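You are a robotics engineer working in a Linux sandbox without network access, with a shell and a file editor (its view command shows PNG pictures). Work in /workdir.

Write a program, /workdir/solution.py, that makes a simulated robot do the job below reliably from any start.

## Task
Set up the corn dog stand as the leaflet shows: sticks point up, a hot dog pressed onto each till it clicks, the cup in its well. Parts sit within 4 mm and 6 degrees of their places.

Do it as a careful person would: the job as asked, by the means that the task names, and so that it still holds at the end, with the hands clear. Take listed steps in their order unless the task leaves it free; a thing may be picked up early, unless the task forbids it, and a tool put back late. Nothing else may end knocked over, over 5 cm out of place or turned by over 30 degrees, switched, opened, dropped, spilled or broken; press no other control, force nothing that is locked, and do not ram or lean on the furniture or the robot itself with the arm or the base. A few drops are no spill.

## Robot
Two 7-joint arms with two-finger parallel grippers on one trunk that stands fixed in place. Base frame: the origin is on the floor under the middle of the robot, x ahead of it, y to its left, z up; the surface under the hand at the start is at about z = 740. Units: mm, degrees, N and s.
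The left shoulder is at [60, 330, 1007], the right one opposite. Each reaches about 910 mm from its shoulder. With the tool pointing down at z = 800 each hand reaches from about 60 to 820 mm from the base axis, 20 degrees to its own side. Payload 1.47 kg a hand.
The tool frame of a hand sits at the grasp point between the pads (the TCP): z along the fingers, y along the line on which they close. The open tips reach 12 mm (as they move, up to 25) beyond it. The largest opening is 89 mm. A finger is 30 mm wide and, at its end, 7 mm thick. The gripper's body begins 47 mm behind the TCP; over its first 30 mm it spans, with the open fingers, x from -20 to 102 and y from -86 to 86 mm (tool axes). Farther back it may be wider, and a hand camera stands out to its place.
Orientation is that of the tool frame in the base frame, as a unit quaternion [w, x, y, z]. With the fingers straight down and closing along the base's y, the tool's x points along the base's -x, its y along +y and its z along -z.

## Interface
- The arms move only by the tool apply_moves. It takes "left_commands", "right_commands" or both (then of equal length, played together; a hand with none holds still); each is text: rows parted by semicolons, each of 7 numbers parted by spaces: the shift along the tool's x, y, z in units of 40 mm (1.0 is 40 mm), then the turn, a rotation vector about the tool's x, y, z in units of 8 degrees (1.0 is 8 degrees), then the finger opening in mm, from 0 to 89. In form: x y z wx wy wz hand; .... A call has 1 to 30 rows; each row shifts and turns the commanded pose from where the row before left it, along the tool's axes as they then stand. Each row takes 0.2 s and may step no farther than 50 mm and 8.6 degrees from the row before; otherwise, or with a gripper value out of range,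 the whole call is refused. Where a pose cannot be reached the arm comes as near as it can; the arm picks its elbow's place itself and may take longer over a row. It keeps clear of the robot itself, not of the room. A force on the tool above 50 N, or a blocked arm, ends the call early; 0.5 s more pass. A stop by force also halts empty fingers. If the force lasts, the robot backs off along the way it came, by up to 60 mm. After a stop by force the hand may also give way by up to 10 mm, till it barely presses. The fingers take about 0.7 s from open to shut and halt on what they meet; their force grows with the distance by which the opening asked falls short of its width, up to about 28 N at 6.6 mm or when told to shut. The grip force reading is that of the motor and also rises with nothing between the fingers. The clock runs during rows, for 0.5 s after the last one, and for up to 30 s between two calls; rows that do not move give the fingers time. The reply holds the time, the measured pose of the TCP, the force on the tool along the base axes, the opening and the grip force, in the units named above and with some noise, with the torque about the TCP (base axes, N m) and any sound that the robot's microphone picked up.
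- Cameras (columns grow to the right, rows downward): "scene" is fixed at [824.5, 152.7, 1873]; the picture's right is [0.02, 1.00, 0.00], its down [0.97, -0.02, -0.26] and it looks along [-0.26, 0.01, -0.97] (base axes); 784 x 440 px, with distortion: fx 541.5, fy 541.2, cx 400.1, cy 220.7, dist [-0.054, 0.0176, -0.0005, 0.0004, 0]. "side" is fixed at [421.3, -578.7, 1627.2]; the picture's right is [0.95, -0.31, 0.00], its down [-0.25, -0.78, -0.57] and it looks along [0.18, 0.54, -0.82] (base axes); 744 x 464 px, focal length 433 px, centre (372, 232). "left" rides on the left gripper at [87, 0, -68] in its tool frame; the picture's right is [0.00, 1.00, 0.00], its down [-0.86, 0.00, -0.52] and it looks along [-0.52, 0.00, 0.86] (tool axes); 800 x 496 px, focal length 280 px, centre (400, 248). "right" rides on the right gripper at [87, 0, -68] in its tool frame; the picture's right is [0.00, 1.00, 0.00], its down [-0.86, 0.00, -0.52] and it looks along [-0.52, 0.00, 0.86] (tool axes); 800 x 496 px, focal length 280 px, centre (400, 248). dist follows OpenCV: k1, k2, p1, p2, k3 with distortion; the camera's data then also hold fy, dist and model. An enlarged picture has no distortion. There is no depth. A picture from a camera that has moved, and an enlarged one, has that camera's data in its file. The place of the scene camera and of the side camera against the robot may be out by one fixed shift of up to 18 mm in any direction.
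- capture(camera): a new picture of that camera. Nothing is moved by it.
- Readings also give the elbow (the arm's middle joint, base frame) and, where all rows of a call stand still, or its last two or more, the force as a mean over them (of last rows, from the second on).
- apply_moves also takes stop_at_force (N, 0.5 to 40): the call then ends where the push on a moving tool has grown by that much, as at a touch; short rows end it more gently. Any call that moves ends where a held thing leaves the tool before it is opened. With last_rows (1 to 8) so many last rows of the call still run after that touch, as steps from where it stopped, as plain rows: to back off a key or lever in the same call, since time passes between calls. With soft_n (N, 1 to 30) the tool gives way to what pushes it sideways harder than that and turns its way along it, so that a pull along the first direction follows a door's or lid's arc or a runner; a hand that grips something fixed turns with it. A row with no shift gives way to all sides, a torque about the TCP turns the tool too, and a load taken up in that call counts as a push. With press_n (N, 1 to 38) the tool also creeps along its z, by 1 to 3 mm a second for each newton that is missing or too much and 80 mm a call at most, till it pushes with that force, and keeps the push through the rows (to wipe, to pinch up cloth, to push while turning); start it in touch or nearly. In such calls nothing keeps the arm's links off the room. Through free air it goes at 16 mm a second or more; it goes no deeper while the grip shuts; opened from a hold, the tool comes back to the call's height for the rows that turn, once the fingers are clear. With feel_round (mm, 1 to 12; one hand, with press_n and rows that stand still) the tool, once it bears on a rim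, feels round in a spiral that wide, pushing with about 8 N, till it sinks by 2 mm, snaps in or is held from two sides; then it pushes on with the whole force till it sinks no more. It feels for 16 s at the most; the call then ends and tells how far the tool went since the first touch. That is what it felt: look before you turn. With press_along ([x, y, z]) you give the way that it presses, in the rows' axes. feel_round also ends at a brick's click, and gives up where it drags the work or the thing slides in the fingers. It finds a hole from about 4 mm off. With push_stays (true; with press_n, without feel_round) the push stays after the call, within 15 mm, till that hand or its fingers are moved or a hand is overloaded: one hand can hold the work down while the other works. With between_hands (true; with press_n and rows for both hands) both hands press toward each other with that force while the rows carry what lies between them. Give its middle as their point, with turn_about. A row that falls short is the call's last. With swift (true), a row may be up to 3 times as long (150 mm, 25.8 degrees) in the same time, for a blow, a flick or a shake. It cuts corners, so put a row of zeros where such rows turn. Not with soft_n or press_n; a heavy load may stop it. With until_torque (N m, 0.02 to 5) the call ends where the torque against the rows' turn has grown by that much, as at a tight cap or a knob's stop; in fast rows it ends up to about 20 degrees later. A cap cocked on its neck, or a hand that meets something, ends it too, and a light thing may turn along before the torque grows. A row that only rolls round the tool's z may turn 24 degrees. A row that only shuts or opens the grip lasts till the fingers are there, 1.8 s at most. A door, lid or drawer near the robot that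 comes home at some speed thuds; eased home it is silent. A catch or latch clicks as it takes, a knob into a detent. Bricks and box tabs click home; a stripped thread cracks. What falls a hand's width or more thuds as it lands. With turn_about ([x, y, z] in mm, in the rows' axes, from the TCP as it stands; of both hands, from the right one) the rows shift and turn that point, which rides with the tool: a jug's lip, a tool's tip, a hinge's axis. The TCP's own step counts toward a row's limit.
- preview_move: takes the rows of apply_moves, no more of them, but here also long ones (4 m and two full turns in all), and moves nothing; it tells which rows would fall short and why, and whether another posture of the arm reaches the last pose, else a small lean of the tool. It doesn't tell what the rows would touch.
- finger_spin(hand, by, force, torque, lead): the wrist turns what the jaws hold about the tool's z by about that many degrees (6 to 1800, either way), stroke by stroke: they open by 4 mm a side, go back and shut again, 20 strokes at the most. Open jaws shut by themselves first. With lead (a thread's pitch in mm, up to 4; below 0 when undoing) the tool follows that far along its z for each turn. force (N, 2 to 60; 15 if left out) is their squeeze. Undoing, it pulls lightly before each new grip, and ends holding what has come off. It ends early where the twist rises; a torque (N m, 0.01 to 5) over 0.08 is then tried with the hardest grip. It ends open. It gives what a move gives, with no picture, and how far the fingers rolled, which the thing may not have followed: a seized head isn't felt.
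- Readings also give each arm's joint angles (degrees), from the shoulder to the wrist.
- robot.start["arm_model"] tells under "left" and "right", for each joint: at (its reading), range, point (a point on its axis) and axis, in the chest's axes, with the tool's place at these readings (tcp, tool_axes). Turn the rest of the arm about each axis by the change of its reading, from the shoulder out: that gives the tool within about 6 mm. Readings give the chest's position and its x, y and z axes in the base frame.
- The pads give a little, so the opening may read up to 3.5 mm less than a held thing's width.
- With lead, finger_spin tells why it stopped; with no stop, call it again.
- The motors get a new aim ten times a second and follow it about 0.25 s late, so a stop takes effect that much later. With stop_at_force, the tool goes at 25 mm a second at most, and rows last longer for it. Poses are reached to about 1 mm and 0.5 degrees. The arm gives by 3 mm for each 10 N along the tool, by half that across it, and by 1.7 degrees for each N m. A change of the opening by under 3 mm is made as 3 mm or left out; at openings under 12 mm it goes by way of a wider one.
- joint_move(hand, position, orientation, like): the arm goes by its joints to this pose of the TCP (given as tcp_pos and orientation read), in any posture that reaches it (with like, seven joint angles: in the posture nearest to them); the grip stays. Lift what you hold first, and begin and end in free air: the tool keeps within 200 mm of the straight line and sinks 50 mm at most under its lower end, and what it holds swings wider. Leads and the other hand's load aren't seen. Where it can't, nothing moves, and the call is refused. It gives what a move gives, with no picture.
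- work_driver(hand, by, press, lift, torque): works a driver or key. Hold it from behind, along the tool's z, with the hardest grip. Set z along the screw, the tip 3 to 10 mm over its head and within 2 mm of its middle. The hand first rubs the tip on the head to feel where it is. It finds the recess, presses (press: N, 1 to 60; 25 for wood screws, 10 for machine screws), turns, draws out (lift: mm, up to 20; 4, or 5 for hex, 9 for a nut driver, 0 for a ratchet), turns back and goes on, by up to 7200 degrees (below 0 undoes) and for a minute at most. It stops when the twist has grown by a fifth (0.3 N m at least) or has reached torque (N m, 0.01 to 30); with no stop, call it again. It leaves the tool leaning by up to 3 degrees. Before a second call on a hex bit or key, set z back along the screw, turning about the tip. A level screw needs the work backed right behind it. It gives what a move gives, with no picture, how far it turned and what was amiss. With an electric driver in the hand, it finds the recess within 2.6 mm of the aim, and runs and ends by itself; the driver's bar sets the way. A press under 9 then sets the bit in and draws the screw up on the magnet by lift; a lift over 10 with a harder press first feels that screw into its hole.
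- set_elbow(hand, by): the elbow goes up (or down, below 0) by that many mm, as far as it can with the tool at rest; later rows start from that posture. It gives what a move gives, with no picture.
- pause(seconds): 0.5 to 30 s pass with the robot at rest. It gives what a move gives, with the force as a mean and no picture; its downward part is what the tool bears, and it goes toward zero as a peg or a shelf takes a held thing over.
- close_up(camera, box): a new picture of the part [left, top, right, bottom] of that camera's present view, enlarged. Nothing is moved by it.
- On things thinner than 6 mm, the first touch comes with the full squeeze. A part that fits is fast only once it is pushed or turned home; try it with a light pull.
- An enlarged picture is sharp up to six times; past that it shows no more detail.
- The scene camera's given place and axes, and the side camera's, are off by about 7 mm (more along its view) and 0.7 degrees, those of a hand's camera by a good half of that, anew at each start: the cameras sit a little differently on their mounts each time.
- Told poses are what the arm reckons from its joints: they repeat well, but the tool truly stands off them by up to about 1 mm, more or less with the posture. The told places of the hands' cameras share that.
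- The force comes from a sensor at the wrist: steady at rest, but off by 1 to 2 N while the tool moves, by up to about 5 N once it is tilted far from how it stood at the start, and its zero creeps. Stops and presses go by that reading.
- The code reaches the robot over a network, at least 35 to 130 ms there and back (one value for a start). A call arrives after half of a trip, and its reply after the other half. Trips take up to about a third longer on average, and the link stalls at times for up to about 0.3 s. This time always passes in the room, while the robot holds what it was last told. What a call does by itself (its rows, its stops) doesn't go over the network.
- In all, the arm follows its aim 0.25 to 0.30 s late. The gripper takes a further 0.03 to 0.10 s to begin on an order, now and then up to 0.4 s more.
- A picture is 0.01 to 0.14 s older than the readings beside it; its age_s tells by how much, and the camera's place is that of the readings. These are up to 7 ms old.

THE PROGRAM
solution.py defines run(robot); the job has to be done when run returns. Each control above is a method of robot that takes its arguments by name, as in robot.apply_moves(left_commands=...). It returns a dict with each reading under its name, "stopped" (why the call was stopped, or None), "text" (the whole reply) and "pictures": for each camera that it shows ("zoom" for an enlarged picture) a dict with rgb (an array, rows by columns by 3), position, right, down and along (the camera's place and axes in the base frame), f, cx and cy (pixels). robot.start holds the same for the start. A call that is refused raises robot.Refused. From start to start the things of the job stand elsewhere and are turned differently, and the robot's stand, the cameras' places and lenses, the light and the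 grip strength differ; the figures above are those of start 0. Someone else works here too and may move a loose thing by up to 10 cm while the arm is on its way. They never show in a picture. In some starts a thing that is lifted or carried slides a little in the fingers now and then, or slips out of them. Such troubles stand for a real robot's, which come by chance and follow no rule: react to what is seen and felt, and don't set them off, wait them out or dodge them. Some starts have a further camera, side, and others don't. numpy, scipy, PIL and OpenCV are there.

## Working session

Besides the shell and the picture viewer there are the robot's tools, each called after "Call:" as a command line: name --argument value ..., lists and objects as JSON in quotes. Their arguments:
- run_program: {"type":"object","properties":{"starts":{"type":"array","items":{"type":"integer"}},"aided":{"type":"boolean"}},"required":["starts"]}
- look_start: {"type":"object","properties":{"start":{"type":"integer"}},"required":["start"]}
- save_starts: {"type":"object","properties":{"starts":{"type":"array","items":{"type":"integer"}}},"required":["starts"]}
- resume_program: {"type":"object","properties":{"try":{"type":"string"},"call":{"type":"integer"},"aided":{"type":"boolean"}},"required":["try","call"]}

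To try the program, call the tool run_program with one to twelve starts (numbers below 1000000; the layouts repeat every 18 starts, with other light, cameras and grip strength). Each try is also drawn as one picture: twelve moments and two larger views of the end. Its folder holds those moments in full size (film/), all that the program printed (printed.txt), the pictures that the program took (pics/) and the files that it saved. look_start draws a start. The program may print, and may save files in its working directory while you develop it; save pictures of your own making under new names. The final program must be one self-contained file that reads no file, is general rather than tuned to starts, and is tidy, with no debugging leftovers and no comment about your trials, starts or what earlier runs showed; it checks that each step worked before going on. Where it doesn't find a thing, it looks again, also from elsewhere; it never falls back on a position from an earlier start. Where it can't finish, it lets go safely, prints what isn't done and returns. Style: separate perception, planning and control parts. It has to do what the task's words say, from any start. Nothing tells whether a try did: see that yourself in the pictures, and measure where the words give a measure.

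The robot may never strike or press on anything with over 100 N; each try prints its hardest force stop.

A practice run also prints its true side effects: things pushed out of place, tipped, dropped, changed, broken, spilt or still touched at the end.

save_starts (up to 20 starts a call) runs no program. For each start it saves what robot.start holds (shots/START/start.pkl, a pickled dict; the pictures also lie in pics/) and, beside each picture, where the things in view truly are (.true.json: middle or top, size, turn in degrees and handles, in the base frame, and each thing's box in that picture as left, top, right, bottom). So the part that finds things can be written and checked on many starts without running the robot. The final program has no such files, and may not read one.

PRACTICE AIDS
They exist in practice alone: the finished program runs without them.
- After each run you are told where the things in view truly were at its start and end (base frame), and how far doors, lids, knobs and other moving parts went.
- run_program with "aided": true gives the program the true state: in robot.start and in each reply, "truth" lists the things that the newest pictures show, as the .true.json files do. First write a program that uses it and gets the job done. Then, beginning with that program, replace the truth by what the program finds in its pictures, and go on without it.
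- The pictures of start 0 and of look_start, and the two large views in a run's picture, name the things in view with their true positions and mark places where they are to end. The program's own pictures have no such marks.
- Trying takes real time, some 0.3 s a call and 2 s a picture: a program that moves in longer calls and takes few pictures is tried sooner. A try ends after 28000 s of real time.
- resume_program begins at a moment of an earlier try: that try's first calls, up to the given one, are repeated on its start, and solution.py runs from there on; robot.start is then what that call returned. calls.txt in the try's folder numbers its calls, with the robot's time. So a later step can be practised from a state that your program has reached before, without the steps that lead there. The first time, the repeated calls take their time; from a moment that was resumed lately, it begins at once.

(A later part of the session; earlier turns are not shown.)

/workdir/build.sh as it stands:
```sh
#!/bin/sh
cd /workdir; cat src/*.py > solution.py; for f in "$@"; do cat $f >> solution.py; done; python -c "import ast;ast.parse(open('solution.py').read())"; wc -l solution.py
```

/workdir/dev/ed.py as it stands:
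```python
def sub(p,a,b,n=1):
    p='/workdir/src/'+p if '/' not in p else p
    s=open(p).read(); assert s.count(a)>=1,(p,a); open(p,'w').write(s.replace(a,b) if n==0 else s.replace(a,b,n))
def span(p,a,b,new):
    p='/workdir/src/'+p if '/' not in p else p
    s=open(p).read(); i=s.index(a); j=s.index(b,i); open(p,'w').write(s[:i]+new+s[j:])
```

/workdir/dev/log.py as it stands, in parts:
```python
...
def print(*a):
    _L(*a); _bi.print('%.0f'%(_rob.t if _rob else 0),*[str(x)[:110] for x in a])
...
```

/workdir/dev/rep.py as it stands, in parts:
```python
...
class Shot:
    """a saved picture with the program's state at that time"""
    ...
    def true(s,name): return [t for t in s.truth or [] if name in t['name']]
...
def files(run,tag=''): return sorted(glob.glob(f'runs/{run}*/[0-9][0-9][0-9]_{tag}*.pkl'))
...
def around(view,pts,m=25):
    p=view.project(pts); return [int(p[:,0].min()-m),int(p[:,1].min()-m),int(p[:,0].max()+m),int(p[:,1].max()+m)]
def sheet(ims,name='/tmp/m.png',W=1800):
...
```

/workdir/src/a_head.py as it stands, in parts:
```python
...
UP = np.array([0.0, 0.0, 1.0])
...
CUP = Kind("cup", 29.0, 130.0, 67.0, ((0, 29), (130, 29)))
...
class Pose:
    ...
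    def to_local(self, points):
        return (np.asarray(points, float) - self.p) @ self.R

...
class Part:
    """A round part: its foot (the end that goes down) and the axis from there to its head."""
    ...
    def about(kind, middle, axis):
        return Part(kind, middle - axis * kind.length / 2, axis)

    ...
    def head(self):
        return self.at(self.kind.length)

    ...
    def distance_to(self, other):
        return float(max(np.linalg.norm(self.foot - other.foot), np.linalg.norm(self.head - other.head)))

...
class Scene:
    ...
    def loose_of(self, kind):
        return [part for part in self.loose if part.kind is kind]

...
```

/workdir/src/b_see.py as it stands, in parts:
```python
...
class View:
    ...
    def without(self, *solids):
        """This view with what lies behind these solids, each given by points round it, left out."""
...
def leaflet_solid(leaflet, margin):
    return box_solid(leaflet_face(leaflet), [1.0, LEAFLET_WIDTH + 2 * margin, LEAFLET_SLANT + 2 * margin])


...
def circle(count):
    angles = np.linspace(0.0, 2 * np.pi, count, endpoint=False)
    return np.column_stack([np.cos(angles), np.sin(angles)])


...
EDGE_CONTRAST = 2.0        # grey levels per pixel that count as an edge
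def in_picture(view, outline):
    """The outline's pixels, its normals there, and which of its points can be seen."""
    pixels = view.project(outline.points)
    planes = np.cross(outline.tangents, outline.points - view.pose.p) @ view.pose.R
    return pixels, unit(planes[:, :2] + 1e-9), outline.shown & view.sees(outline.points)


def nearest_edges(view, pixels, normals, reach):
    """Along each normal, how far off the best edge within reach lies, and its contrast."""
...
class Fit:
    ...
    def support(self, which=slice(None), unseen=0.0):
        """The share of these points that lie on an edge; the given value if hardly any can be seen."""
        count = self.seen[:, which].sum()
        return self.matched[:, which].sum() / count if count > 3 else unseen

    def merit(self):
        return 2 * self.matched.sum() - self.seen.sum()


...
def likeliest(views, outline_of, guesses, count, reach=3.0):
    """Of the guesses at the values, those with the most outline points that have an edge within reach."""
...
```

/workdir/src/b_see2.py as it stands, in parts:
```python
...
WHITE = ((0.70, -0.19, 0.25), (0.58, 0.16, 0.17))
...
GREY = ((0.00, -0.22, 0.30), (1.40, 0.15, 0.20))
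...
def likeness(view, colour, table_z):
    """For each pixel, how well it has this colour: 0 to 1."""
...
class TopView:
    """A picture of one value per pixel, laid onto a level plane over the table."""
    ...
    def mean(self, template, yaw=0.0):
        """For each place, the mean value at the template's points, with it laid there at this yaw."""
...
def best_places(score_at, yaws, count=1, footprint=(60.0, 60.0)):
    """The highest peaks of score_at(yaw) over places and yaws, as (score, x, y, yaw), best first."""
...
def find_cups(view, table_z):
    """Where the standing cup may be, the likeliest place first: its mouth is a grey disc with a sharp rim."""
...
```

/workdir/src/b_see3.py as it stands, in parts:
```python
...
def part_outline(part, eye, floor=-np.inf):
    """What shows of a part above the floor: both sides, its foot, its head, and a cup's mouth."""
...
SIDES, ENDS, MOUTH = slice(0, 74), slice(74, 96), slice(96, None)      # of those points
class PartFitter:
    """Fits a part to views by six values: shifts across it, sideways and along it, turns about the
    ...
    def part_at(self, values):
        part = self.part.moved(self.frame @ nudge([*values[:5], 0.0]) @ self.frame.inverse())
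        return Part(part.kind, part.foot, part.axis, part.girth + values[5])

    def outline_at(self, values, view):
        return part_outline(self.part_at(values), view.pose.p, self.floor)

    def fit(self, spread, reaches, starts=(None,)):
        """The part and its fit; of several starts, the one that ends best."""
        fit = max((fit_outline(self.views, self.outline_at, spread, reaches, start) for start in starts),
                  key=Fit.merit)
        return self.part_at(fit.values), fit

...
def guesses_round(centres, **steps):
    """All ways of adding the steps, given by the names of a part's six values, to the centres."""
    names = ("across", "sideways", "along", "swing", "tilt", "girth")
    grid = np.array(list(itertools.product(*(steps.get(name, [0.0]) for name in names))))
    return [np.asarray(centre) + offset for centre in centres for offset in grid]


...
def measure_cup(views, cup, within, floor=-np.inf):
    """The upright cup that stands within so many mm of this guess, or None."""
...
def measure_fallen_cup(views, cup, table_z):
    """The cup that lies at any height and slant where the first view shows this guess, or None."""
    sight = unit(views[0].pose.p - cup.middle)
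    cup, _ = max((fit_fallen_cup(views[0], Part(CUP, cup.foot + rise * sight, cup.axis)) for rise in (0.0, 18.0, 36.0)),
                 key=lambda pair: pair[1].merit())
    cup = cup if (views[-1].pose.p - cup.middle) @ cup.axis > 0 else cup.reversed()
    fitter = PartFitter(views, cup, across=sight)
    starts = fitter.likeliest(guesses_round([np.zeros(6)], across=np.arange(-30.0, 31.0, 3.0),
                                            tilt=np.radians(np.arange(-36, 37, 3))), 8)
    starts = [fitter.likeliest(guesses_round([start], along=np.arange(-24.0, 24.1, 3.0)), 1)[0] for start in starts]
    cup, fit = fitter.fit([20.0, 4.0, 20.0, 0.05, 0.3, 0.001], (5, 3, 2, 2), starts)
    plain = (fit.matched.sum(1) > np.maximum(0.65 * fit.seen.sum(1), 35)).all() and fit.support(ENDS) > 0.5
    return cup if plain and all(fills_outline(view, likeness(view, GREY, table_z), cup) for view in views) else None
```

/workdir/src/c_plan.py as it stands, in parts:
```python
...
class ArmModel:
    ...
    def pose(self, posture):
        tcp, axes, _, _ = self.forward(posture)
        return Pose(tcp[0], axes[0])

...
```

```bash
cd /workdir && cat > /tmp/t2.py <<'EOF'
exec(open('/workdir/dev/rep.py').read())
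ims=[]
for n in (25,27,30,35,21):
    s=Shot('028_start13',n); c=s.true('cup')[0]['centre']
    cup=Part.about(CUP,np.array(c,float),UP)
    f=PartFitter([s.view],cup); found,fit=f.fit([5,5,.5,.002,.002,.001],(4,3,2,2))
    print(n,fit.seen.sum(),fit.matched.sum(),fit.values)
    box=around(s.view,[cup.head+[40,40,0],cup.head-[40,40,0],cup.head+[40,-40,0],cup.head-[40,-40,0],cup.foot],10)
    im=cv2.resize(s.view.rgb,None,fx=3,fy=3,interpolation=cv2.INTER_CUBIC)[max(box[1],0)*3:box[3]*3,max(box[0],0)*3:box[2]*3]
    ims.append(im)
sheet(ims)
EOF
OMP_NUM_THREADS=1 python3 /tmp/t2.py; grep -n "class PartFitter" -B48 -A62 src/b_see3.py src/b_see.py | cut -d- -f3- | cut -c1-130 | head -150
```

```text
25 60 54 [ 0.6  1.4  0.1  0.  -0.   0. ]
27 60 52 [ 0.8  1.4  0.1  0.  -0.   0. ]
30 60 54 [ 0.6  1.   0.  -0.  -0.   0. ]
35 60 48 [ 0.8  1.2  0.1 -0.  -0.   0. ]
21 60 53 [-0.5 -0.6  0.2  0.  -0.   0. ]
    """The true pose of a fixed camera, to which the block, now measured, seemed to be at seen_block."""
    view = view.posed(view.pose.shifted(scene.block.p - seen_block.p))
    outline = Outline.join(block_outline(scene.block, view.pose.p, []),
                           *(tray_outline(tray, pose, False) for tray, pose in scene.trays.items()))
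    fit = fit_outline([view], lambda values, _: outline.moved(seen_through(view, nudge(values))),
                      [15, 15, 15, 0.012, 0.012, 0.012], (5, 3, 2, 2))
    return view.pose @ nudge(fit.values)


def measure_block(view, block, holes):
    """The block's pose, as reckoned by the arm that looks, and the share of its edges that are seen there."""
    fit = fit_outline([view], lambda values, _: block_outline(slid(block, values), view.pose.p, holes),
                      [3.0, 3.0, ARM_ERROR, 0.015], (8, 4, 2, 2))
    return slid(block, fit.values), fit.support()


def measure_tray(view, tray, pose):
    starts = [[x, y, 0.0, 0.0] for x in (-3.0, 3.0) for y in (-5.0, 0.0, 5.0)]
    fit = max((fit_outline([view], lambda values, _: tray_outline(tray, slid(pose, values), tray is STICK_REST),
                           [4, 8, 0.1, 0.05], (6, 4, 2, 2), start) for start in starts),
              key=lambda fit: fit.matched.sum())
    return slid(pose, fit.values)


def centred_on(pose, rods):
    """A tray's pose, slid along its rails so that the rods which lie across them are in its notches."""
    offsets = [min(pose.to_local(rod.middle)[0] - NOTCH_OFFSETS, key=abs) for rod in rods
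               if abs(rod.axis @ pose.R[:, 1]) > 0.995 and lies_within(pose, (260.0, 60.0), rod.middle)]
    return pose.shifted(np.median(offsets) * pose.R[:, 0]) if len(offsets) > 2 else pose


def part_outline(part, eye, floor=-np.inf):
    """What shows of a part above the floor: both sides, its foot, its head, and a cup's mouth."""
    outline = Outline.join(side_outline(part, eye, np.linspace(3.0, part.kind.length - 3.0, 37)),
                           end_outline(part, eye, -1), end_outline(part, eye, 1))
    outline.shown = outline.points[:, 2] > floor
    if part.kind is not CUP:
        return outline
    rim = Pose(part.head, axes_from(part.axis, [0.3, 0.1, 1.0]))
    mouth = ring_outline(np.zeros(3), CUP_MOUTH, 60).moved(rim)
    mouth.shown[:] = rim.to_local(eye)[2] > 15.0
    outline.shown &= np.linalg.norm(rim.to_local(eye)[:2]) > 2.0 * CUP.radius
    return Outline.join(outline, mouth)


SIDES, ENDS, MOUTH = slice(0, 74), slice(74, 96), slice(96, None)      # of those points


src/b_see3.py:100:class PartFitter:
    """Fits a part to views by six values: shifts across it, sideways and along it, turns about the
    first two of these ways (at the pivot, a distance from its foot), and a change of its girth."""

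    def __init__(self, views, part, pivot=None, across=(0.3, 0.1, 1.0), floor=-np.inf):
        self.views, self.part, self.floor = views, part, floor
        pivot = part.kind.length / 2 if pivot is None else pivot
        self.frame = Pose(part.at(pivot), axes_from(part.axis, across))

    def part_at(self, values):
        part = self.part.moved(self.frame @ nudge([*values[:5], 0.0]) @ self.frame.inverse())
        return Part(part.kind, part.foot, part.axis, part.girth + values[5])

    def outline_at(self, values, view):
        return part_outline(self.part_at(values), view.pose.p, self.floor)

    def fit(self, spread, reaches, starts=(None,)):
        """The part and its fit; of several starts, the one that ends best."""
        fit = max((fit_outline(self.views, self.outline_at, spread, reaches, start) for start in starts),
                  key=Fit.merit)
        return self.part_at(fit.values), fit

    def likeliest(self, guesses, count, reach=3.0):
        return likeliest(self.views, self.outline_at, guesses, count, reach)


def guesses_round(centres, **steps):
    """All ways of adding the steps, given by the names of a part's six values, to the centres."""
    names = ("across", "sideways", "along", "swing", "tilt", "girth")
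    grid = np.array(list(itertools.product(*(steps.get(name, [0.0]) for name in names))))
    return [np.asarray(centre) + offset for centre in centres for offset in grid]


def fitter_in_hand(views, part, tool):
    """A fitter for a part that may have slid along the pads and turned between them."""
    return PartFitter(views, part, (tool.p - part.foot) @ part.axis, np.cross(tool.R[:, 1], part.axis))


def check_in_hand(view, part, tool):
    """The held part as the hand's own camera shows it, and whether it sits where it was thought to."""
    fitter, spread = fitter_in_hand([view], part, tool), np.array([0.5, 0.5, 1.5, 0.004, 0.004, 0.04])
    centred = fitter.fit(spread * [0.01, 1, 0.01, 1, 0.01, 1], (4, 2))[1].values
    starts = fitter.likeliest(guesses_round([centred], along=np.arange(-6.0, 6.1, 0.75)), 2, 1.5)
    found, fit = fitter.fit(spread, (2, 2), starts)
    moved = np.abs(view.project([found.foot, found.head]) - view.project([part.foot, part.head]))[:, 1].max()
    return found, moved < 2.5 and min(fit.support(SIDES), fit.support(ENDS)) > 0.6


def measure_in_hand(own_view, side_view, part, tool):
    """The held part after it has slid or turned, or None."""
    both = fitter_in_hand([own_view, side_view], part, tool)
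    starts = fitter_in_hand([side_view], part, tool).likeliest(
        guesses_round([np.zeros(6)], across=np.arange(-7.5, 7.6, 1.5), tilt=np.radians(np.arange(-44, 45, 2))), 5)
    starts = both.likeliest(guesses_round(starts, along=np.arange(-46.0, 46.1, 2.0)), 6)
    found, fit = both.fit([4.0, 1.0, 15.0, 0.005, 0.4, 0.05], (4, 3, 2, 2), starts)
    return found if fit.support() > 0.55 else None


def fit_lying(view, rod, within):
    fitter = PartFitter([view], rod, across=UP)
    starts = fitter.likeliest(guesses_round([np.zeros(6)], sideways=np.arange(-3.0, 3.1, 1.5),
                                            swing=np.radians([-2, 0, 2])), 2)
    starts = [fitter.fit([0.3, 3.0, 0.01, 0.03, 0.003, 0.03], (4, 2), starts)[1].values]
```

View /tmp/m.png

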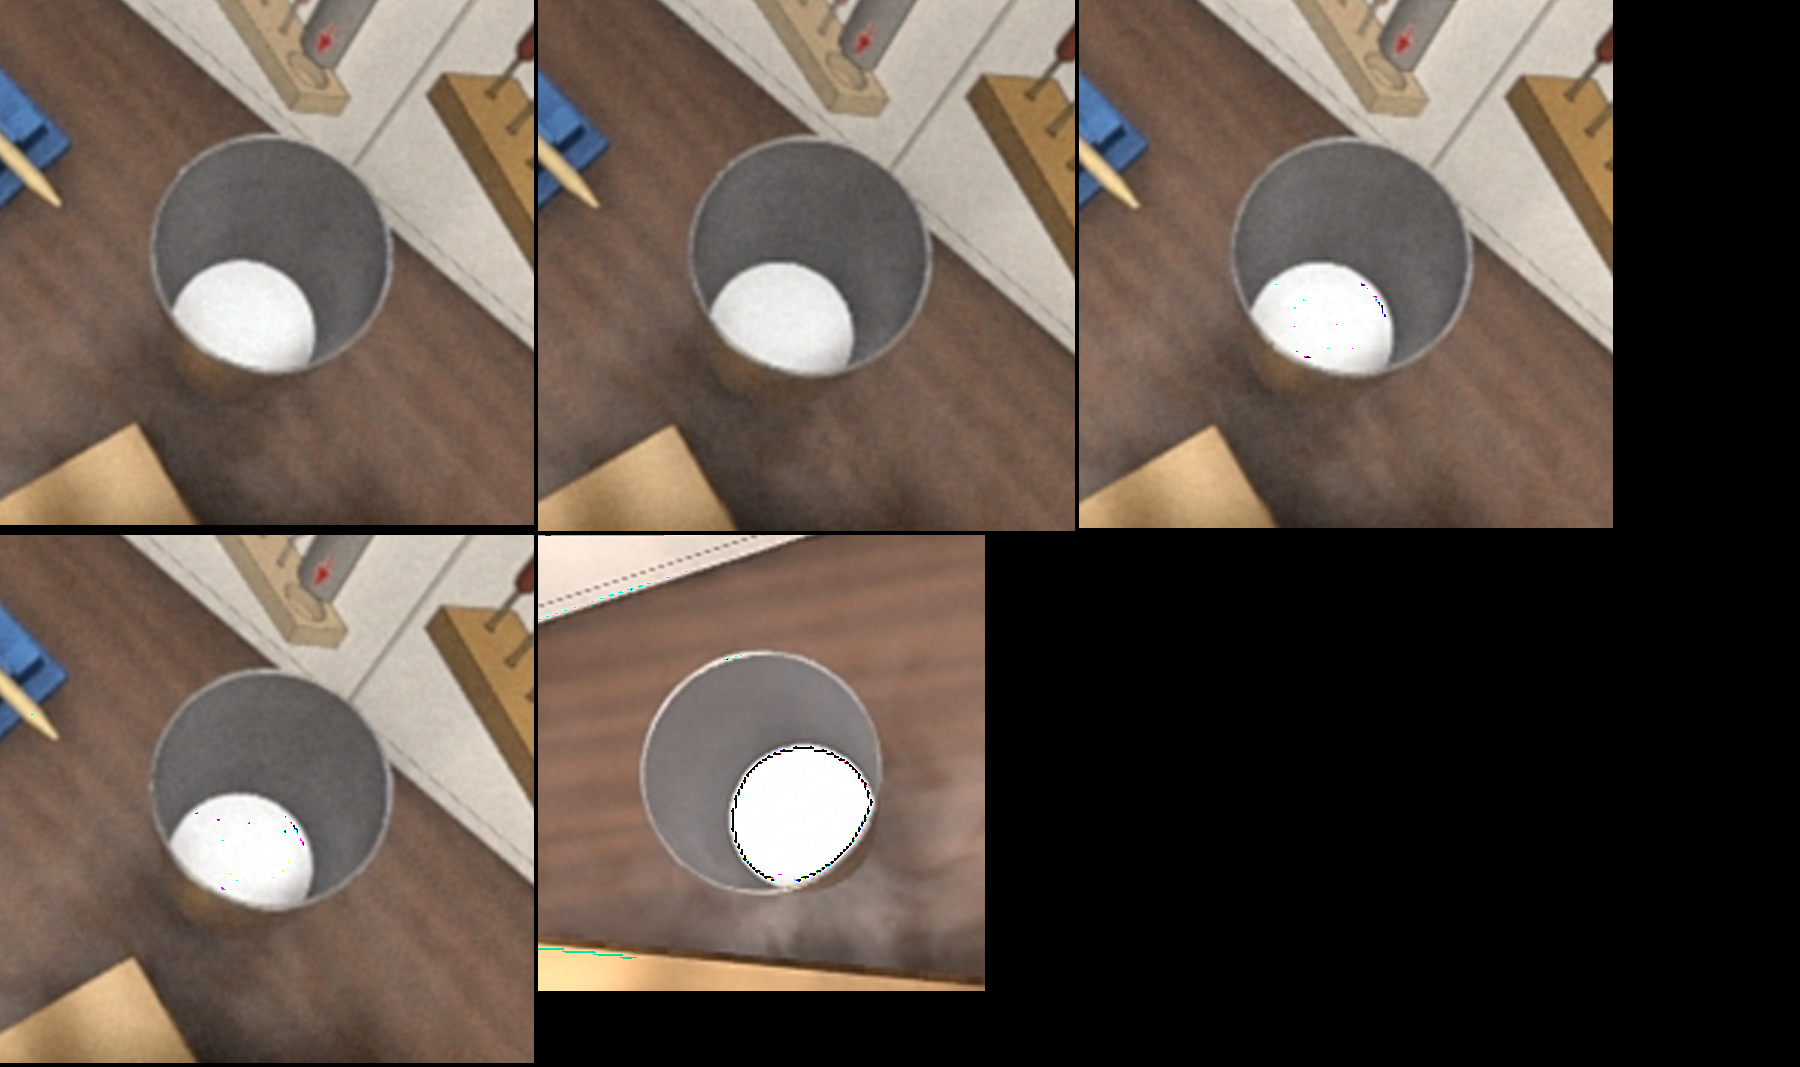

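```bash
cd /workdir && cat > /tmp/t2.py <<'EOF'
exec(open('/workdir/dev/rep.py').read())
def fc(view, table_z):
    grey = likeness(view, GREY, table_z)
    dark_grey = grey * (1 - likeness(view, WHITE, table_z))
    plain, dark = (TopView(view, image, table_z + CUP.length) for image in (grey, dark_grey))
    disc = np.vstack([radius * circle(count) for radius, count in ((8, 4), (17, 10), (25, 16))])
    scores = (0.5 * plain.mean(disc) + 0.5 * dark.mean(25 * circle(24))
              - 0.7 * dark.mean(37 * circle(24)) - 0.3 * plain.mean(37 * circle(24)))
    for score, x, y, _ in list(best_places(lambda _: scores, [0.0], 10, (40.0, 40.0)))[:3]:
        fitter, steps = PartFitter([view], Part(CUP, np.array([x, y, table_z]), UP)), np.arange(-6.0, 6.1, 3.0)
        starts = fitter.likeliest(guesses_round([np.zeros(6)], across=steps, sideways=steps), 1)
        cup, fit = fitter.fit([6.0, 6.0, 8.0, 0.002, 0.002, 0.001], (3, 2, 2), starts)
        print('   ',x,y,'%.2f %.2f'%(score,fit.merit()/100),cup.foot)
    return grey,dark_grey
ims=[]
for n in (24,25,28,29,30):
    s=Shot('028_start13',n); print(n,s.camera,[p.foot for p in s.scene.loose_of(CUP)])
    v=s.view.without(leaflet_solid(s.scene.leaflet,-15.0))
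    g,d=fc(v,s.scene.table_z)
    if n in(25,): ims+= [v.rgb.astype(np.uint8)*v.open[...,None].astype(np.uint8),np.dstack([g,d,d*0]).clip(0,1).__mul__(255).astype(np.uint8)]
sheet(ims)
EOF
OMP_NUM_THREADS=1 python3 /tmp/t2.py; sed -n 1,62p src/b_see2.py; grep -n "def likeliest" -A22 src/b_see.py
```

```text
24 scene []
    680.0 160.0 0.61 1.24 [679.5 162.2 737.9]
    294.0 24.0 0.60 -0.10 [300.3  33.6 738.7]
    290.0 -194.0 0.42 0.08 [ 288.5 -191.4  741.3]
25 left [array([679.5, 162.2, 740. ])]
    680.0 162.0 0.73 -0.10 [683.8 164.  740.6]
    528.0 260.0 0.17 -0.70 [530.9 254.1 741.5]
    658.0 -64.0 0.14 -0.08 [656.2 -67.3 744.1]
28 side [array([679.5, 162.2, 740. ])]
    370.0 398.0 0.00 -1.01 [372.2 399.9 740.6]
    410.0 382.0 0.00 -0.62 [410.7 380.7 741.4]
    326.0 376.0 0.00 -0.93 [325.6 376.2 740. ]
29 left [array([679.5, 162.2, 740. ])]
    676.0 164.0 0.42 0.78 [679.5 163.5 739.4]
    474.0 -144.0 0.31 -0.08 [ 474.8 -133.1  745.5]
    284.0 112.0 0.29 -0.81 [286.5 119.4 739.1]
30 left [array([679.5, 162.2, 740. ])]
    680.0 162.0 0.73 0.00 [684.7 163.1 744.1]
    528.0 260.0 0.16 -0.54 [526.3 260.2 734.7]
    656.0 -66.0 0.16 -0.14 [654.3 -68.2 740.6]


# ---- finding things anywhere on the table, by their colours and shapes ----------------

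# Middle and half range of brightness, red against green, and blue against both, all as
# logarithms and taken against the table's own.
WOOD = ((0.68, -0.10, -0.04), (0.49, 0.21, 0.22))
PALE_WOOD = ((0.70, -0.14, 0.02), (0.50, 0.19, 0.25))
BLUE = ((0.10, -0.60, 0.85), (0.70, 0.38, 0.45))
WHITE = ((0.70, -0.19, 0.25), (0.58, 0.16, 0.17))
RED = ((-0.15, 0.48, -0.45), (0.70, 0.28, 0.40))
GREY = ((0.00, -0.22, 0.30), (1.40, 0.15, 0.20))

CELL = 2.0
TABLE_GRID = np.stack(np.meshgrid(np.arange(260.0, 1060.0, CELL), np.arange(-660.0, 660.0, CELL),
                                  indexing="ij"), -1)


def at_height(places, z):
    return np.concatenate([places, np.full_like(places[..., :1], z)], -1)


def tints_of(rgb):
    red, green, blue = cv2.split(np.log(rgb + np.float32(8.0)))
    return cv2.merge([(red + green + blue) / 3, red - green, blue - (red + green) / 2])


def unclipped(rgb, tint, is_light):
    """The picture, with what its overexposed channels would read if the pixel had this tint."""
    _, red, blue = tint
    expected = np.exp(np.float32([red / 2, -red / 2, blue]))
    clipped, scales = rgb > 228.0, (rgb + np.float32(8.0)) / expected
    scale = np.where(clipped, 0.0, scales).sum(2) / np.maximum((~clipped).sum(2), 1)
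    if is_light:      # only light things are ever overexposed in all channels
        scale = np.where(clipped.all(2), scales.max(2), scale)
    return np.where(clipped, np.maximum(rgb, scale[..., None] * expected - 8.0), rgb).astype(np.float32)


def likeness(view, colour, table_z):
    """For each pixel, how well it has this colour: 0 to 1."""
    rgb = cv2.GaussianBlur(view.rgb, (0, 0), 0.6)
    table = at_height(TABLE_GRID[70:280:4, 100:-100:4].reshape(-1, 2), table_z)
    table = table[view.sees(table)]
    table_rgb = sample(rgb, view.project(table)) if len(table) else rgb.reshape(-1, 3)
    tint = np.median(tints_of(table_rgb[None])[0], 0) + np.float32(colour[0])
    off = ((tints_of(unclipped(rgb, tint, colour[0][0] > 0.5)) - tint) / np.float32(colour[1])) ** 2
    return np.exp(-(off * off).sum(2))


def standing_out(view, width):
    """For each pixel, how plainly it belongs to something narrower than so many pixels: 0 to 1."""
    ground = cv2.medianBlur(view.rgb.astype(np.uint8), 2 * int(np.clip(1.5 * width, 3, 30)) + 1)
    off = (tints_of(cv2.GaussianBlur(view.rgb, (0, 0), 0.8)) - tints_of(ground)) / np.float32([0.16, 0.045, 0.09])
    return 1.0 - np.exp(-(off * off).sum(2))


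def rod_likeness(view, kind, table_z):
    """For each pixel, how much it looks like a stick, which may lie on wood, or like a hot dog: 0 to 1."""
    if kind is HOT_DOG:
        return likeness(view, RED, table_z)
    width = 2 * kind.radius * view.focal[0] / max(view.pose.p[2] - table_z - 20.0, 50.0)
    return likeness(view, PALE_WOOD, table_z) * standing_out(view, width)
259:def likeliest(views, outline_of, guesses, count, reach=3.0):
260-    """Of the guesses at the values, those with the most outline points that have an edge within reach."""
261-    def evidence(values):
262-        total = 0.0
263-        for view in views:
264-            pixels, normals, seen = in_picture(view, outline_of(values, view))
265-            contrast = nearest_edges(view, pixels, normals, reach)[1]
266-            total += (np.clip(contrast / EDGE_CONTRAST - 1.0, -1.0, 1.0) * seen).sum()
267-        return total
268-
269-    return sorted(guesses, key=evidence, reverse=True)[:count]
270-
271-
272-def nudge(values):
273-    """The small motion with this shift and this rotation vector."""
274-    return Pose(np.asarray(values[:3], float), turn(values[3:6]))
275-
276-
277-def slid(pose, values):
278-    """The level pose shifted along its own x, y and z and turned about its z."""
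279-    return pose @ flat_pose(*values[:4])
280-
281-
```

View /tmp/m.png

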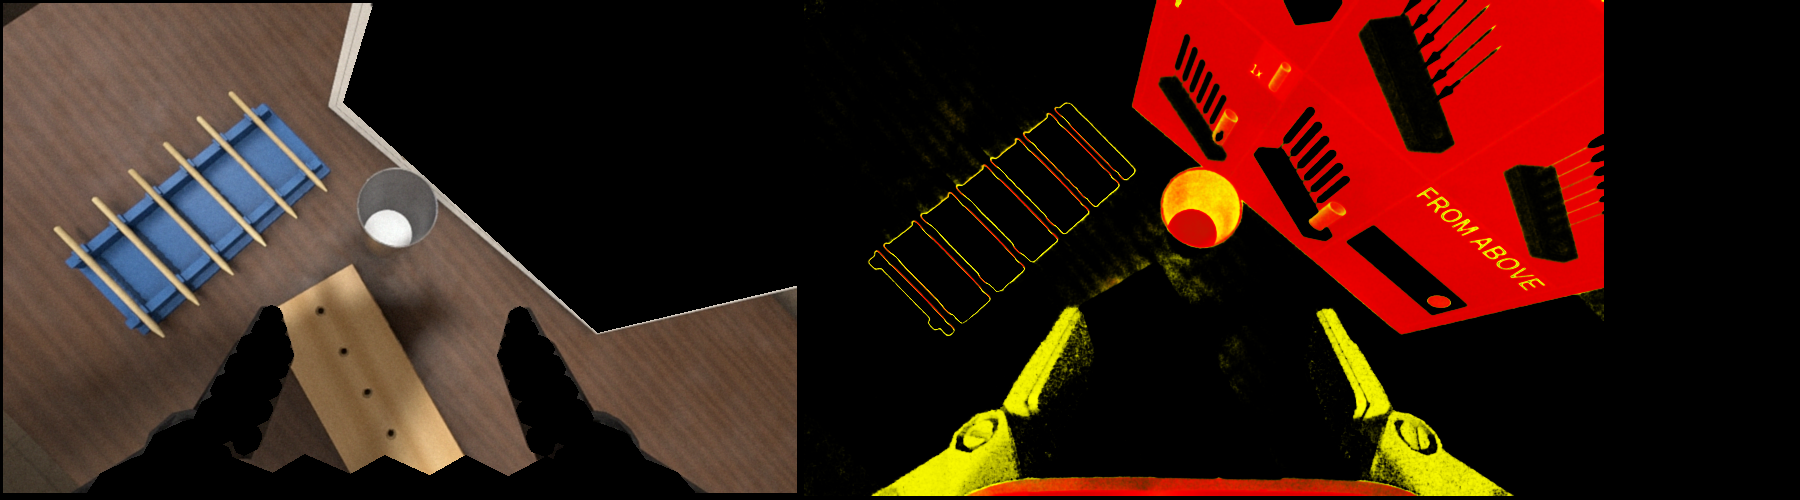

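```bash
cd /workdir && sed -n 168,258p src/b_see.py; cat > /tmp/t2.py <<'EOF'
exec(open('/workdir/dev/rep.py').read())
s=Shot('028_start13',25); cup=s.scene.loose_of(CUP)[0]; f=PartFitter([s.view],cup); v=s.view
for a in np.arange(-5,5.1,1.25):
    row=[]
    for b in np.arange(-5,5.1,1.25):
        px,n,seen=in_picture(v,f.outline_at(np.array([a,b,0,0,0,0]),v)); c=nearest_edges(v,px,n,3.0)[1]
        row.append((np.clip(c/EDGE_CONTRAST-1,-1,1)*seen).sum())
    print(a,np.array(row))
c,fit=f.fit([10,10,.5,.002,.002,.001],(4,3,2,2)); print(fit.values,fit.matched.sum(),fit.merit())
c,fit=f.fit([10,10,.5,.002,.002,.001],(2,2)); print(fit.values,fit.matched.sum(),fit.merit())
EOF
OMP_NUM_THREADS=1 python3 /tmp/t2.py
```

```text
def end_outline(part, eye, way, count=11):
    """The silhouette round the part's foot (way -1) or head (way 1)."""
    ray = unit((part.head if way > 0 else part.foot) - eye)
    side = unit(np.cross(part.axis, ray))
    angles = np.linspace(-1.15, 1.15, count)[:, None]
    normals = way * np.cos(angles) * np.cross(ray, side) + np.sin(angles) * side
    along = normals @ part.axis
    spokes = normals - along[:, None] * part.axis
    across = np.maximum(np.linalg.norm(spokes, axis=1), 1e-6)
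    distances, radii = (np.array(part.kind.profile) * [1.0, part.girth]).T
    outermost = np.argmax(np.outer(along, distances) + np.outer(across, radii), 1)
    points = part.at(distances[outermost]) + spokes * (radii[outermost] / across)[:, None]
    return Outline(points, np.cross(normals, ray), np.ones(count, bool))


# ---- fitting an outline to the edges in pictures --------------------------------------

EDGE_CONTRAST = 2.0        # grey levels per pixel that count as an edge


def in_picture(view, outline):
    """The outline's pixels, its normals there, and which of its points can be seen."""
    pixels = view.project(outline.points)
    planes = np.cross(outline.tangents, outline.points - view.pose.p) @ view.pose.R
    return pixels, unit(planes[:, :2] + 1e-9), outline.shown & view.sees(outline.points)


def nearest_edges(view, pixels, normals, reach):
    """Along each normal, how far off the best edge within reach lies, and its contrast."""
    offsets = np.arange(-reach - 2.5, reach + 2.6, 0.5)
    lines = pixels[:, None] + offsets[:, None] * normals[:, None]
    beside = (normals[:, ::-1] * [1, -1])[:, None]
    colours = sum(sample(view.rgb, lines + step * beside) for step in (-1.0, 0.0, 1.0)) / 3
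    slope = 2 * np.sqrt((ndimage.gaussian_filter1d(colours, 1.6, 1, order=1) ** 2).mean(2))
    before, here, after = slope[:, 4:-6], slope[:, 5:-5], slope[:, 6:-4]
    offsets = offsets[5:-5]
    merit = here * np.exp(-(offsets / reach) ** 2) * ((here > before) & (here >= after))
    best = np.arange(len(pixels)), merit.argmax(1)
    bend = np.minimum(before - 2 * here + after, -1e-6)[best]
    offset = offsets[best[1]] + np.clip(0.25 * (before - after)[best] / bend, -0.25, 0.25)
    return offset, here[best] * (merit[best] > 0)


@dataclass
class Fit:
    values: np.ndarray
    seen: np.ndarray        # for each view and each point of the outline: could it be seen
    matched: np.ndarray     # and does an edge run through it

    def support(self, which=slice(None), unseen=0.0):
        """The share of these points that lie on an edge; the given value if hardly any can be seen."""
        count = self.seen[:, which].sum()
        return self.matched[:, which].sum() / count if count > 3 else unseen

    def merit(self):
        return 2 * self.matched.sum() - self.seen.sum()


def fit_outline(views, outline_of, spread, reaches, start=None):
    """The values for which outline_of(values, view) runs along the pictures' edges.

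    The values are expected to be 0 give or take spread; edges are sought within each reach (pixels)
    in turn.
    """
    spread = np.asarray(spread, float)
    values = np.zeros(len(spread)) if start is None else np.array(start, float)

    def pixels_at(trial):
        return np.vstack([view.project(outline_of(trial, view).points) for view in views])

    for reach in reaches:
        found = []
        for view in views:
            pixels, normals, seen = in_picture(view, outline_of(values, view))
            found.append((pixels, normals, seen, *nearest_edges(view, pixels, normals, reach)))
        pixels, normals, seen, offsets, contrast = (np.concatenate(column) for column in zip(*found))
        steps = np.diag(spread * 1e-3)
        slopes = np.column_stack([((pixels_at(values + step) - pixels) * normals).sum(1) for step in steps]) * 1e3
        trust = seen * np.clip(contrast / EDGE_CONTRAST - 0.5, 0.0, 1.0)
        change, misfit = np.zeros(len(spread)), offsets
        for tolerance in np.geomspace(reach, max(0.5, reach / 6), 6):
            weights = trust / (1 + (misfit / tolerance) ** 2) ** 2
            normal = slopes.T @ (weights[:, None] * slopes) + np.eye(len(spread))
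            change = np.linalg.solve(normal, slopes.T @ (weights * offsets) - values / spread)
            misfit = offsets - slopes @ change
        values = values + change * spread
    slack = 1.0 if len(views) == 1 else 1.5      # views from different postures agree a little less
    matched = seen & (contrast > EDGE_CONTRAST) & (np.abs(misfit) < slack)
    return Fit(values, seen.reshape(len(views), -1), matched.reshape(len(views), -1))


-5.0 [11.4 11.5 18.  24.  27.9 31.2 29.  29.5 25.2]
-3.75 [ 8.  14.6 25.4 32.8 44.4 41.2 43.7 36.4 27.3]
-2.5 [13.1 22.7 34.1 55.8 60.  60.  60.  51.6 33.5]
-1.25 [14.  20.6 49.4 60.  60.  60.  60.  59.5 36.6]
0.0 [13.8 20.3 44.7 59.  60.  60.  60.  57.9 40.9]
1.25 [17.6 21.7 31.9 39.1 50.4 52.5 54.1 46.9 31. ]
2.5 [15.8 21.7 29.2 40.2 38.6 43.7 45.8 34.2 28.1]
3.75 [16.5 19.1 26.1 35.4 39.1 43.2 33.4 35.1 24.7]
5.0 [ 55.2  86.3  94.1 103.  106.3 120.3 115.4  94.9 102.6]
[-1.2  0.7  0.1  0.  -0.   0. ] 55 50
[-1.2  0.5  0.2  0.  -0.   0. ] 50 40
```

```bash
cd /workdir && grep -n "part_outline" src/*.py dev/*.py | grep -v all.py | cut -c1-120; cat > /tmp/e1.py <<'EOF'
exec(open('/workdir/dev/ed.py').read())
sub('b_see3.py','''    outline.shown &= np.linalg.norm(rim.to_local(eye)[:2]) > 2.0 * CUP.radius
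''','')
sub('b_see3.py','''        return part_outline(self.part_at(values), view.pose.p, self.floor)
''','''        outline = part_outline(self.part_at(values), view.pose.p, self.floor)
        off_axis = np.linalg.norm(np.cross(view.pose.p - self.part.foot, self.part.axis))
        if self.part.kind is CUP and off_axis < 2.0 * CUP.radius:      # it is looked into
            outline.shown[:MOUTH.start] = False
        return outline
''')
sub('b_see3.py','''    plain = (fit.matched.sum(1) > np.maximum(0.65 * fit.seen.sum(1), 35)).all() and fit.support(ENDS) > 0.5
''','''    plain = ((fit.matched.sum(1) > np.maximum(0.65 * fit.seen.sum(1), 35)).all() and fit.support(ENDS) > 0.5
             and min(cup.foot[2], cup.head[2]) > table_z + CUP.radius / 2)
''')
EOF
python3 /tmp/e1.py; cat > /tmp/t2.py <<'EOF'
exec(open('/workdir/dev/rep.py').read())
bad=0;N=0
for f in files('02','standing_cup')+files('02','examine_cup')+files('019','examine_cup'):
    s=Shot('',f); t=s.true('cup'); 
    g=s.scene.loose_of(CUP)
    if not g or not g[0].stands: continue
    v=s.view.without(leaflet_solid(s.scene.leaflet,-15.0))
    near=[c for c in find_cups(v,s.scene.table_z) if c.distance_to(g[0])<130]
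    r=[measure_cup([s.view],c,10.0) for c in near[:1]+g[:1]]
    N+=1
    print(f[5:30],len(near),[None if c is None else np.round(c.middle-(t[0]['centre'] if t else g[0].middle),1).tolist() for c in r], bool(t) and t[0]['tilt'])
EOF
OMP_NUM_THREADS=1 python3 /tmp/t2.py
```

```text
src/b_see3.py:83:def part_outline(part, eye, floor=-np.inf):
src/b_see3.py:114:        return part_outline(self.part_at(values), view.pose.p, self.floor)
026_start1/006_standing_c 1 [[0.2, -1.5, 0.1], [0.1, -1.5, 0.1]] 0
026_start2/006_standing_c 1 [[0.2, 0.4, -0.1], [0.2, 0.4, -0.1]] 0
026_start3/006_standing_c 1 [[-0.4, -0.7, -0.2], [-0.5, -0.9, -0.1]] 0
026_start4/006_standing_c 1 [[1.2, -0.9, 0.1], [0.6, -1.3, 0.2]] 0
027_start10/006_standing_ 1 [[-0.6, 0.1, -0.2], None] 0
027_start10/075_standing_ 1 [[0.2, -0.6, 0.1], [0.1, -0.6, 0.1]] 0
027_start12/006_standing_ 1 [[-0.4, 1.0, -0.2], None] 0
027_start12/091_standing_ 1 [[-0.7, 0.2, -0.3], [-0.7, 0.2, -0.3]] 0
027_start12/095_standing_ 1 [[-0.6, -0.1, -0.1], [-0.0, -0.4, 0.0]] 0
027_start12/099_standing_ 1 [[-0.9, -0.2, 0.1], [-0.9, -0.1, 0.1]] 0
027_start5/006_standing_c 1 [[1.0, -1.4, -0.1], [1.0, -1.4, -0.1]] 0
027_start5/075_standing_c 1 [[-1.3, -2.0, -0.0], [-1.3, -2.0, -0.0]] 0
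027_start5/086_standing_c 1 [[-0.4, 0.5, 0.1], [-0.4, 0.5, 0.1]] 0
027_start5/090_standing_c 1 [[0.1, -0.4, 0.1], [0.1, -0.4, 0.1]] 0
027_start6/006_standing_c 1 [[-1.6, -0.4, -0.0], [-1.9, -0.1, -0.1]] 0
027_start6/008_standing_c 1 [[-1.6, -0.3, 0.2], [-1.6, -0.3, 0.2]] 0
027_start6/071_standing_c 1 [[-1.3, 0.8, 0.2], [-1.3, 0.8, 0.2]] 0
027_start6/082_standing_c 1 [[-0.5, -0.6, 0.2], [-0.5, -0.6, 0.2]] 0
027_start6/086_standing_c 1 [[-1.4, 1.3, 0.0], [-1.4, 1.2, -0.0]] 0
027_start6/090_standing_c 1 [[-1.0, 0.8, 0.1], [-1.0, 0.8, 0.1]] 0
027_start7/006_standing_c 1 [[1.2, -0.5, 0.1], [1.3, -0.6, 0.1]] 0
027_start7/081_standing_c 1 [[-0.6, 0.0, 0.1], [-0.6, 0.0, 0.1]] 0
027_start8/006_standing_c 1 [[0.7, -1.2, 0.2], [0.6, -1.2, 0.2]] 0
028_start10/006_standing_ 1 [[-0.4, -0.4, -0.2], None] 0
028_start10/020_standing_ 1 [[-0.5, 0.4, 0.2], [-0.4, 0.3, 0.2]] 0
028_start10/044_standing_ 1 [[0.6, -0.3, -0.1], [0.6, -0.3, -0.1]] 0
028_start10/048_standing_ 1 [[-0.1, -0.6, -0.2], [-0.1, -0.6, -0.2]] 0
028_start13/006_standing_ 1 [[-0.4, 0.7, 0.1], None] 0
028_start13/021_standing_ 1 [[-0.3, -0.7, 0.2], [-0.3, -0.7, 0.2]] 0
028_start13/025_standing_ 1 [[0.1, 1.5, 0.1], [0.1, 1.5, 0.1]] 0
028_start13/027_standing_ 1 [[0.4, 1.6, 0.1], [0.4, 1.6, 0.1]] 0
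028_start13/030_standing_ 1 [[0.3, 1.1, 0.0], [0.3, 1.1, 0.0]] 0
028_start13/033_standing_ 1 [[0.5, 1.7, -0.1], [0.5, 1.6, -0.1]] 0
028_start13/035_standing_ 1 [[0.2, 1.6, -0.0], [0.4, 1.4, 0.0]] 0
028_start15/006_standing_ 1 [[-0.7, -1.1, 0.2], [-0.8, -1.1, 0.1]] 0
028_start15/020_standing_ 1 [[-0.4, -0.0, -0.1], [-0.4, -0.0, -0.1]] 0
028_start15/022_standing_ 1 [[-0.3, 0.1, -0.0], [-0.3, 0.0, 0.0]] 0
028_start15/024_standing_ 1 [[-0.2, -0.3, -0.1], [-0.2, -0.3, -0.1]] 0
028_start15/028_standing_ 1 [[-1.5, 0.1, 0.0], [-1.5, 0.1, 0.0]] 0
028_start7/006_standing_c 1 [[0.9, -0.7, 0.2], [1.1, -0.6, 0.2]] 0
028_start7/021_standing_c 1 [[-0.9, 0.1, 0.1], [-0.9, 0.1, 0.1]] 0
028_start7/025_standing_c 1 [[-1.2, 0.1, -0.0], [-1.2, 0.0, -0.0]] 0
028_start8/006_standing_c 1 [[0.7, -1.1, 0.2], [0.4, -1.2, 0.2]] 0
028_start8/020_standing_c 1 [[0.3, -0.7, 0.1], [0.3, -0.6, 0.1]] 0
028_start8/038_standing_c 1 [[-0.5, -0.4, -0.1], [-0.5, -0.4, -0.1]] 0
025_start104/006_examine_ 1 [[13.6, -4.5, -0.3], [12.9, -4.9, 0.2]] False
025_start106/006_examine_ 1 [[-22.5, -3.3, -0.0], None] False
025_start109/006_examine_ 1 [[-21.9, -14.9, 0.1], None] False
025_start109/075_examine_ 1 [[0.7, -0.7, -0.2], [0.7, -0.8, -0.0]] False
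025_start110/006_examine_ 1 [[0.3, -7.8, -0.0], [0.2, -7.8, -0.1]] False
025_start111/006_examine_ 1 [[-0.3, -6.7, -0.1], [-0.3, -6.7, -0.1]] False
025_start112/006_examine_ 1 [[-13.5, 2.3, 0.1], [-13.4, 2.3, 0.1]] False
025_start113/006_examine_ 1 [[-10.1, 6.0, 0.2], [-10.1, 6.0, 0.2]] False
025_start114/006_examine_ 1 [[12.7, 3.9, -0.2], [12.7, 3.9, -0.1]] False
025_start115/006_examine_ 1 [[-11.2, -10.0, -0.4], [-11.2, -10.0, -0.4]] False
025_start115/073_examine_ 1 [[-2.2, 0.1, 0.2], [-2.2, 0.1, 0.2]] False
019_start100/015_examine_ 1 [[-17.8, 7.0, -0.1], [-17.3, 6.6, 0.1]] False
019_start101/013_examine_ 1 [[4.0, 1.0, -0.4], [3.9, 0.7, -0.3]] False
019_start102/010_examine_ 1 [[-22.0, 5.2, 0.2], None] False
019_start103/009_examine_ 1 [[-23.1, -15.7, -0.3], None] False
019_start105/011_examine_ 1 [[-10.3, 7.6, -0.1], [-10.3, 7.6, -0.1]] False
019_start107/013_examine_ 1 [[-10.5, 8.5, -0.1], [-10.5, 8.5, -0.1]] False
019_start108/013_examine_ 1 [[7.1, -2.0, -0.0], [7.1, -2.0, -0.0]] False
```

```bash
cd /workdir && ./build.sh dev/log.py dev/drop.py
```

```text
2749 solution.py
```

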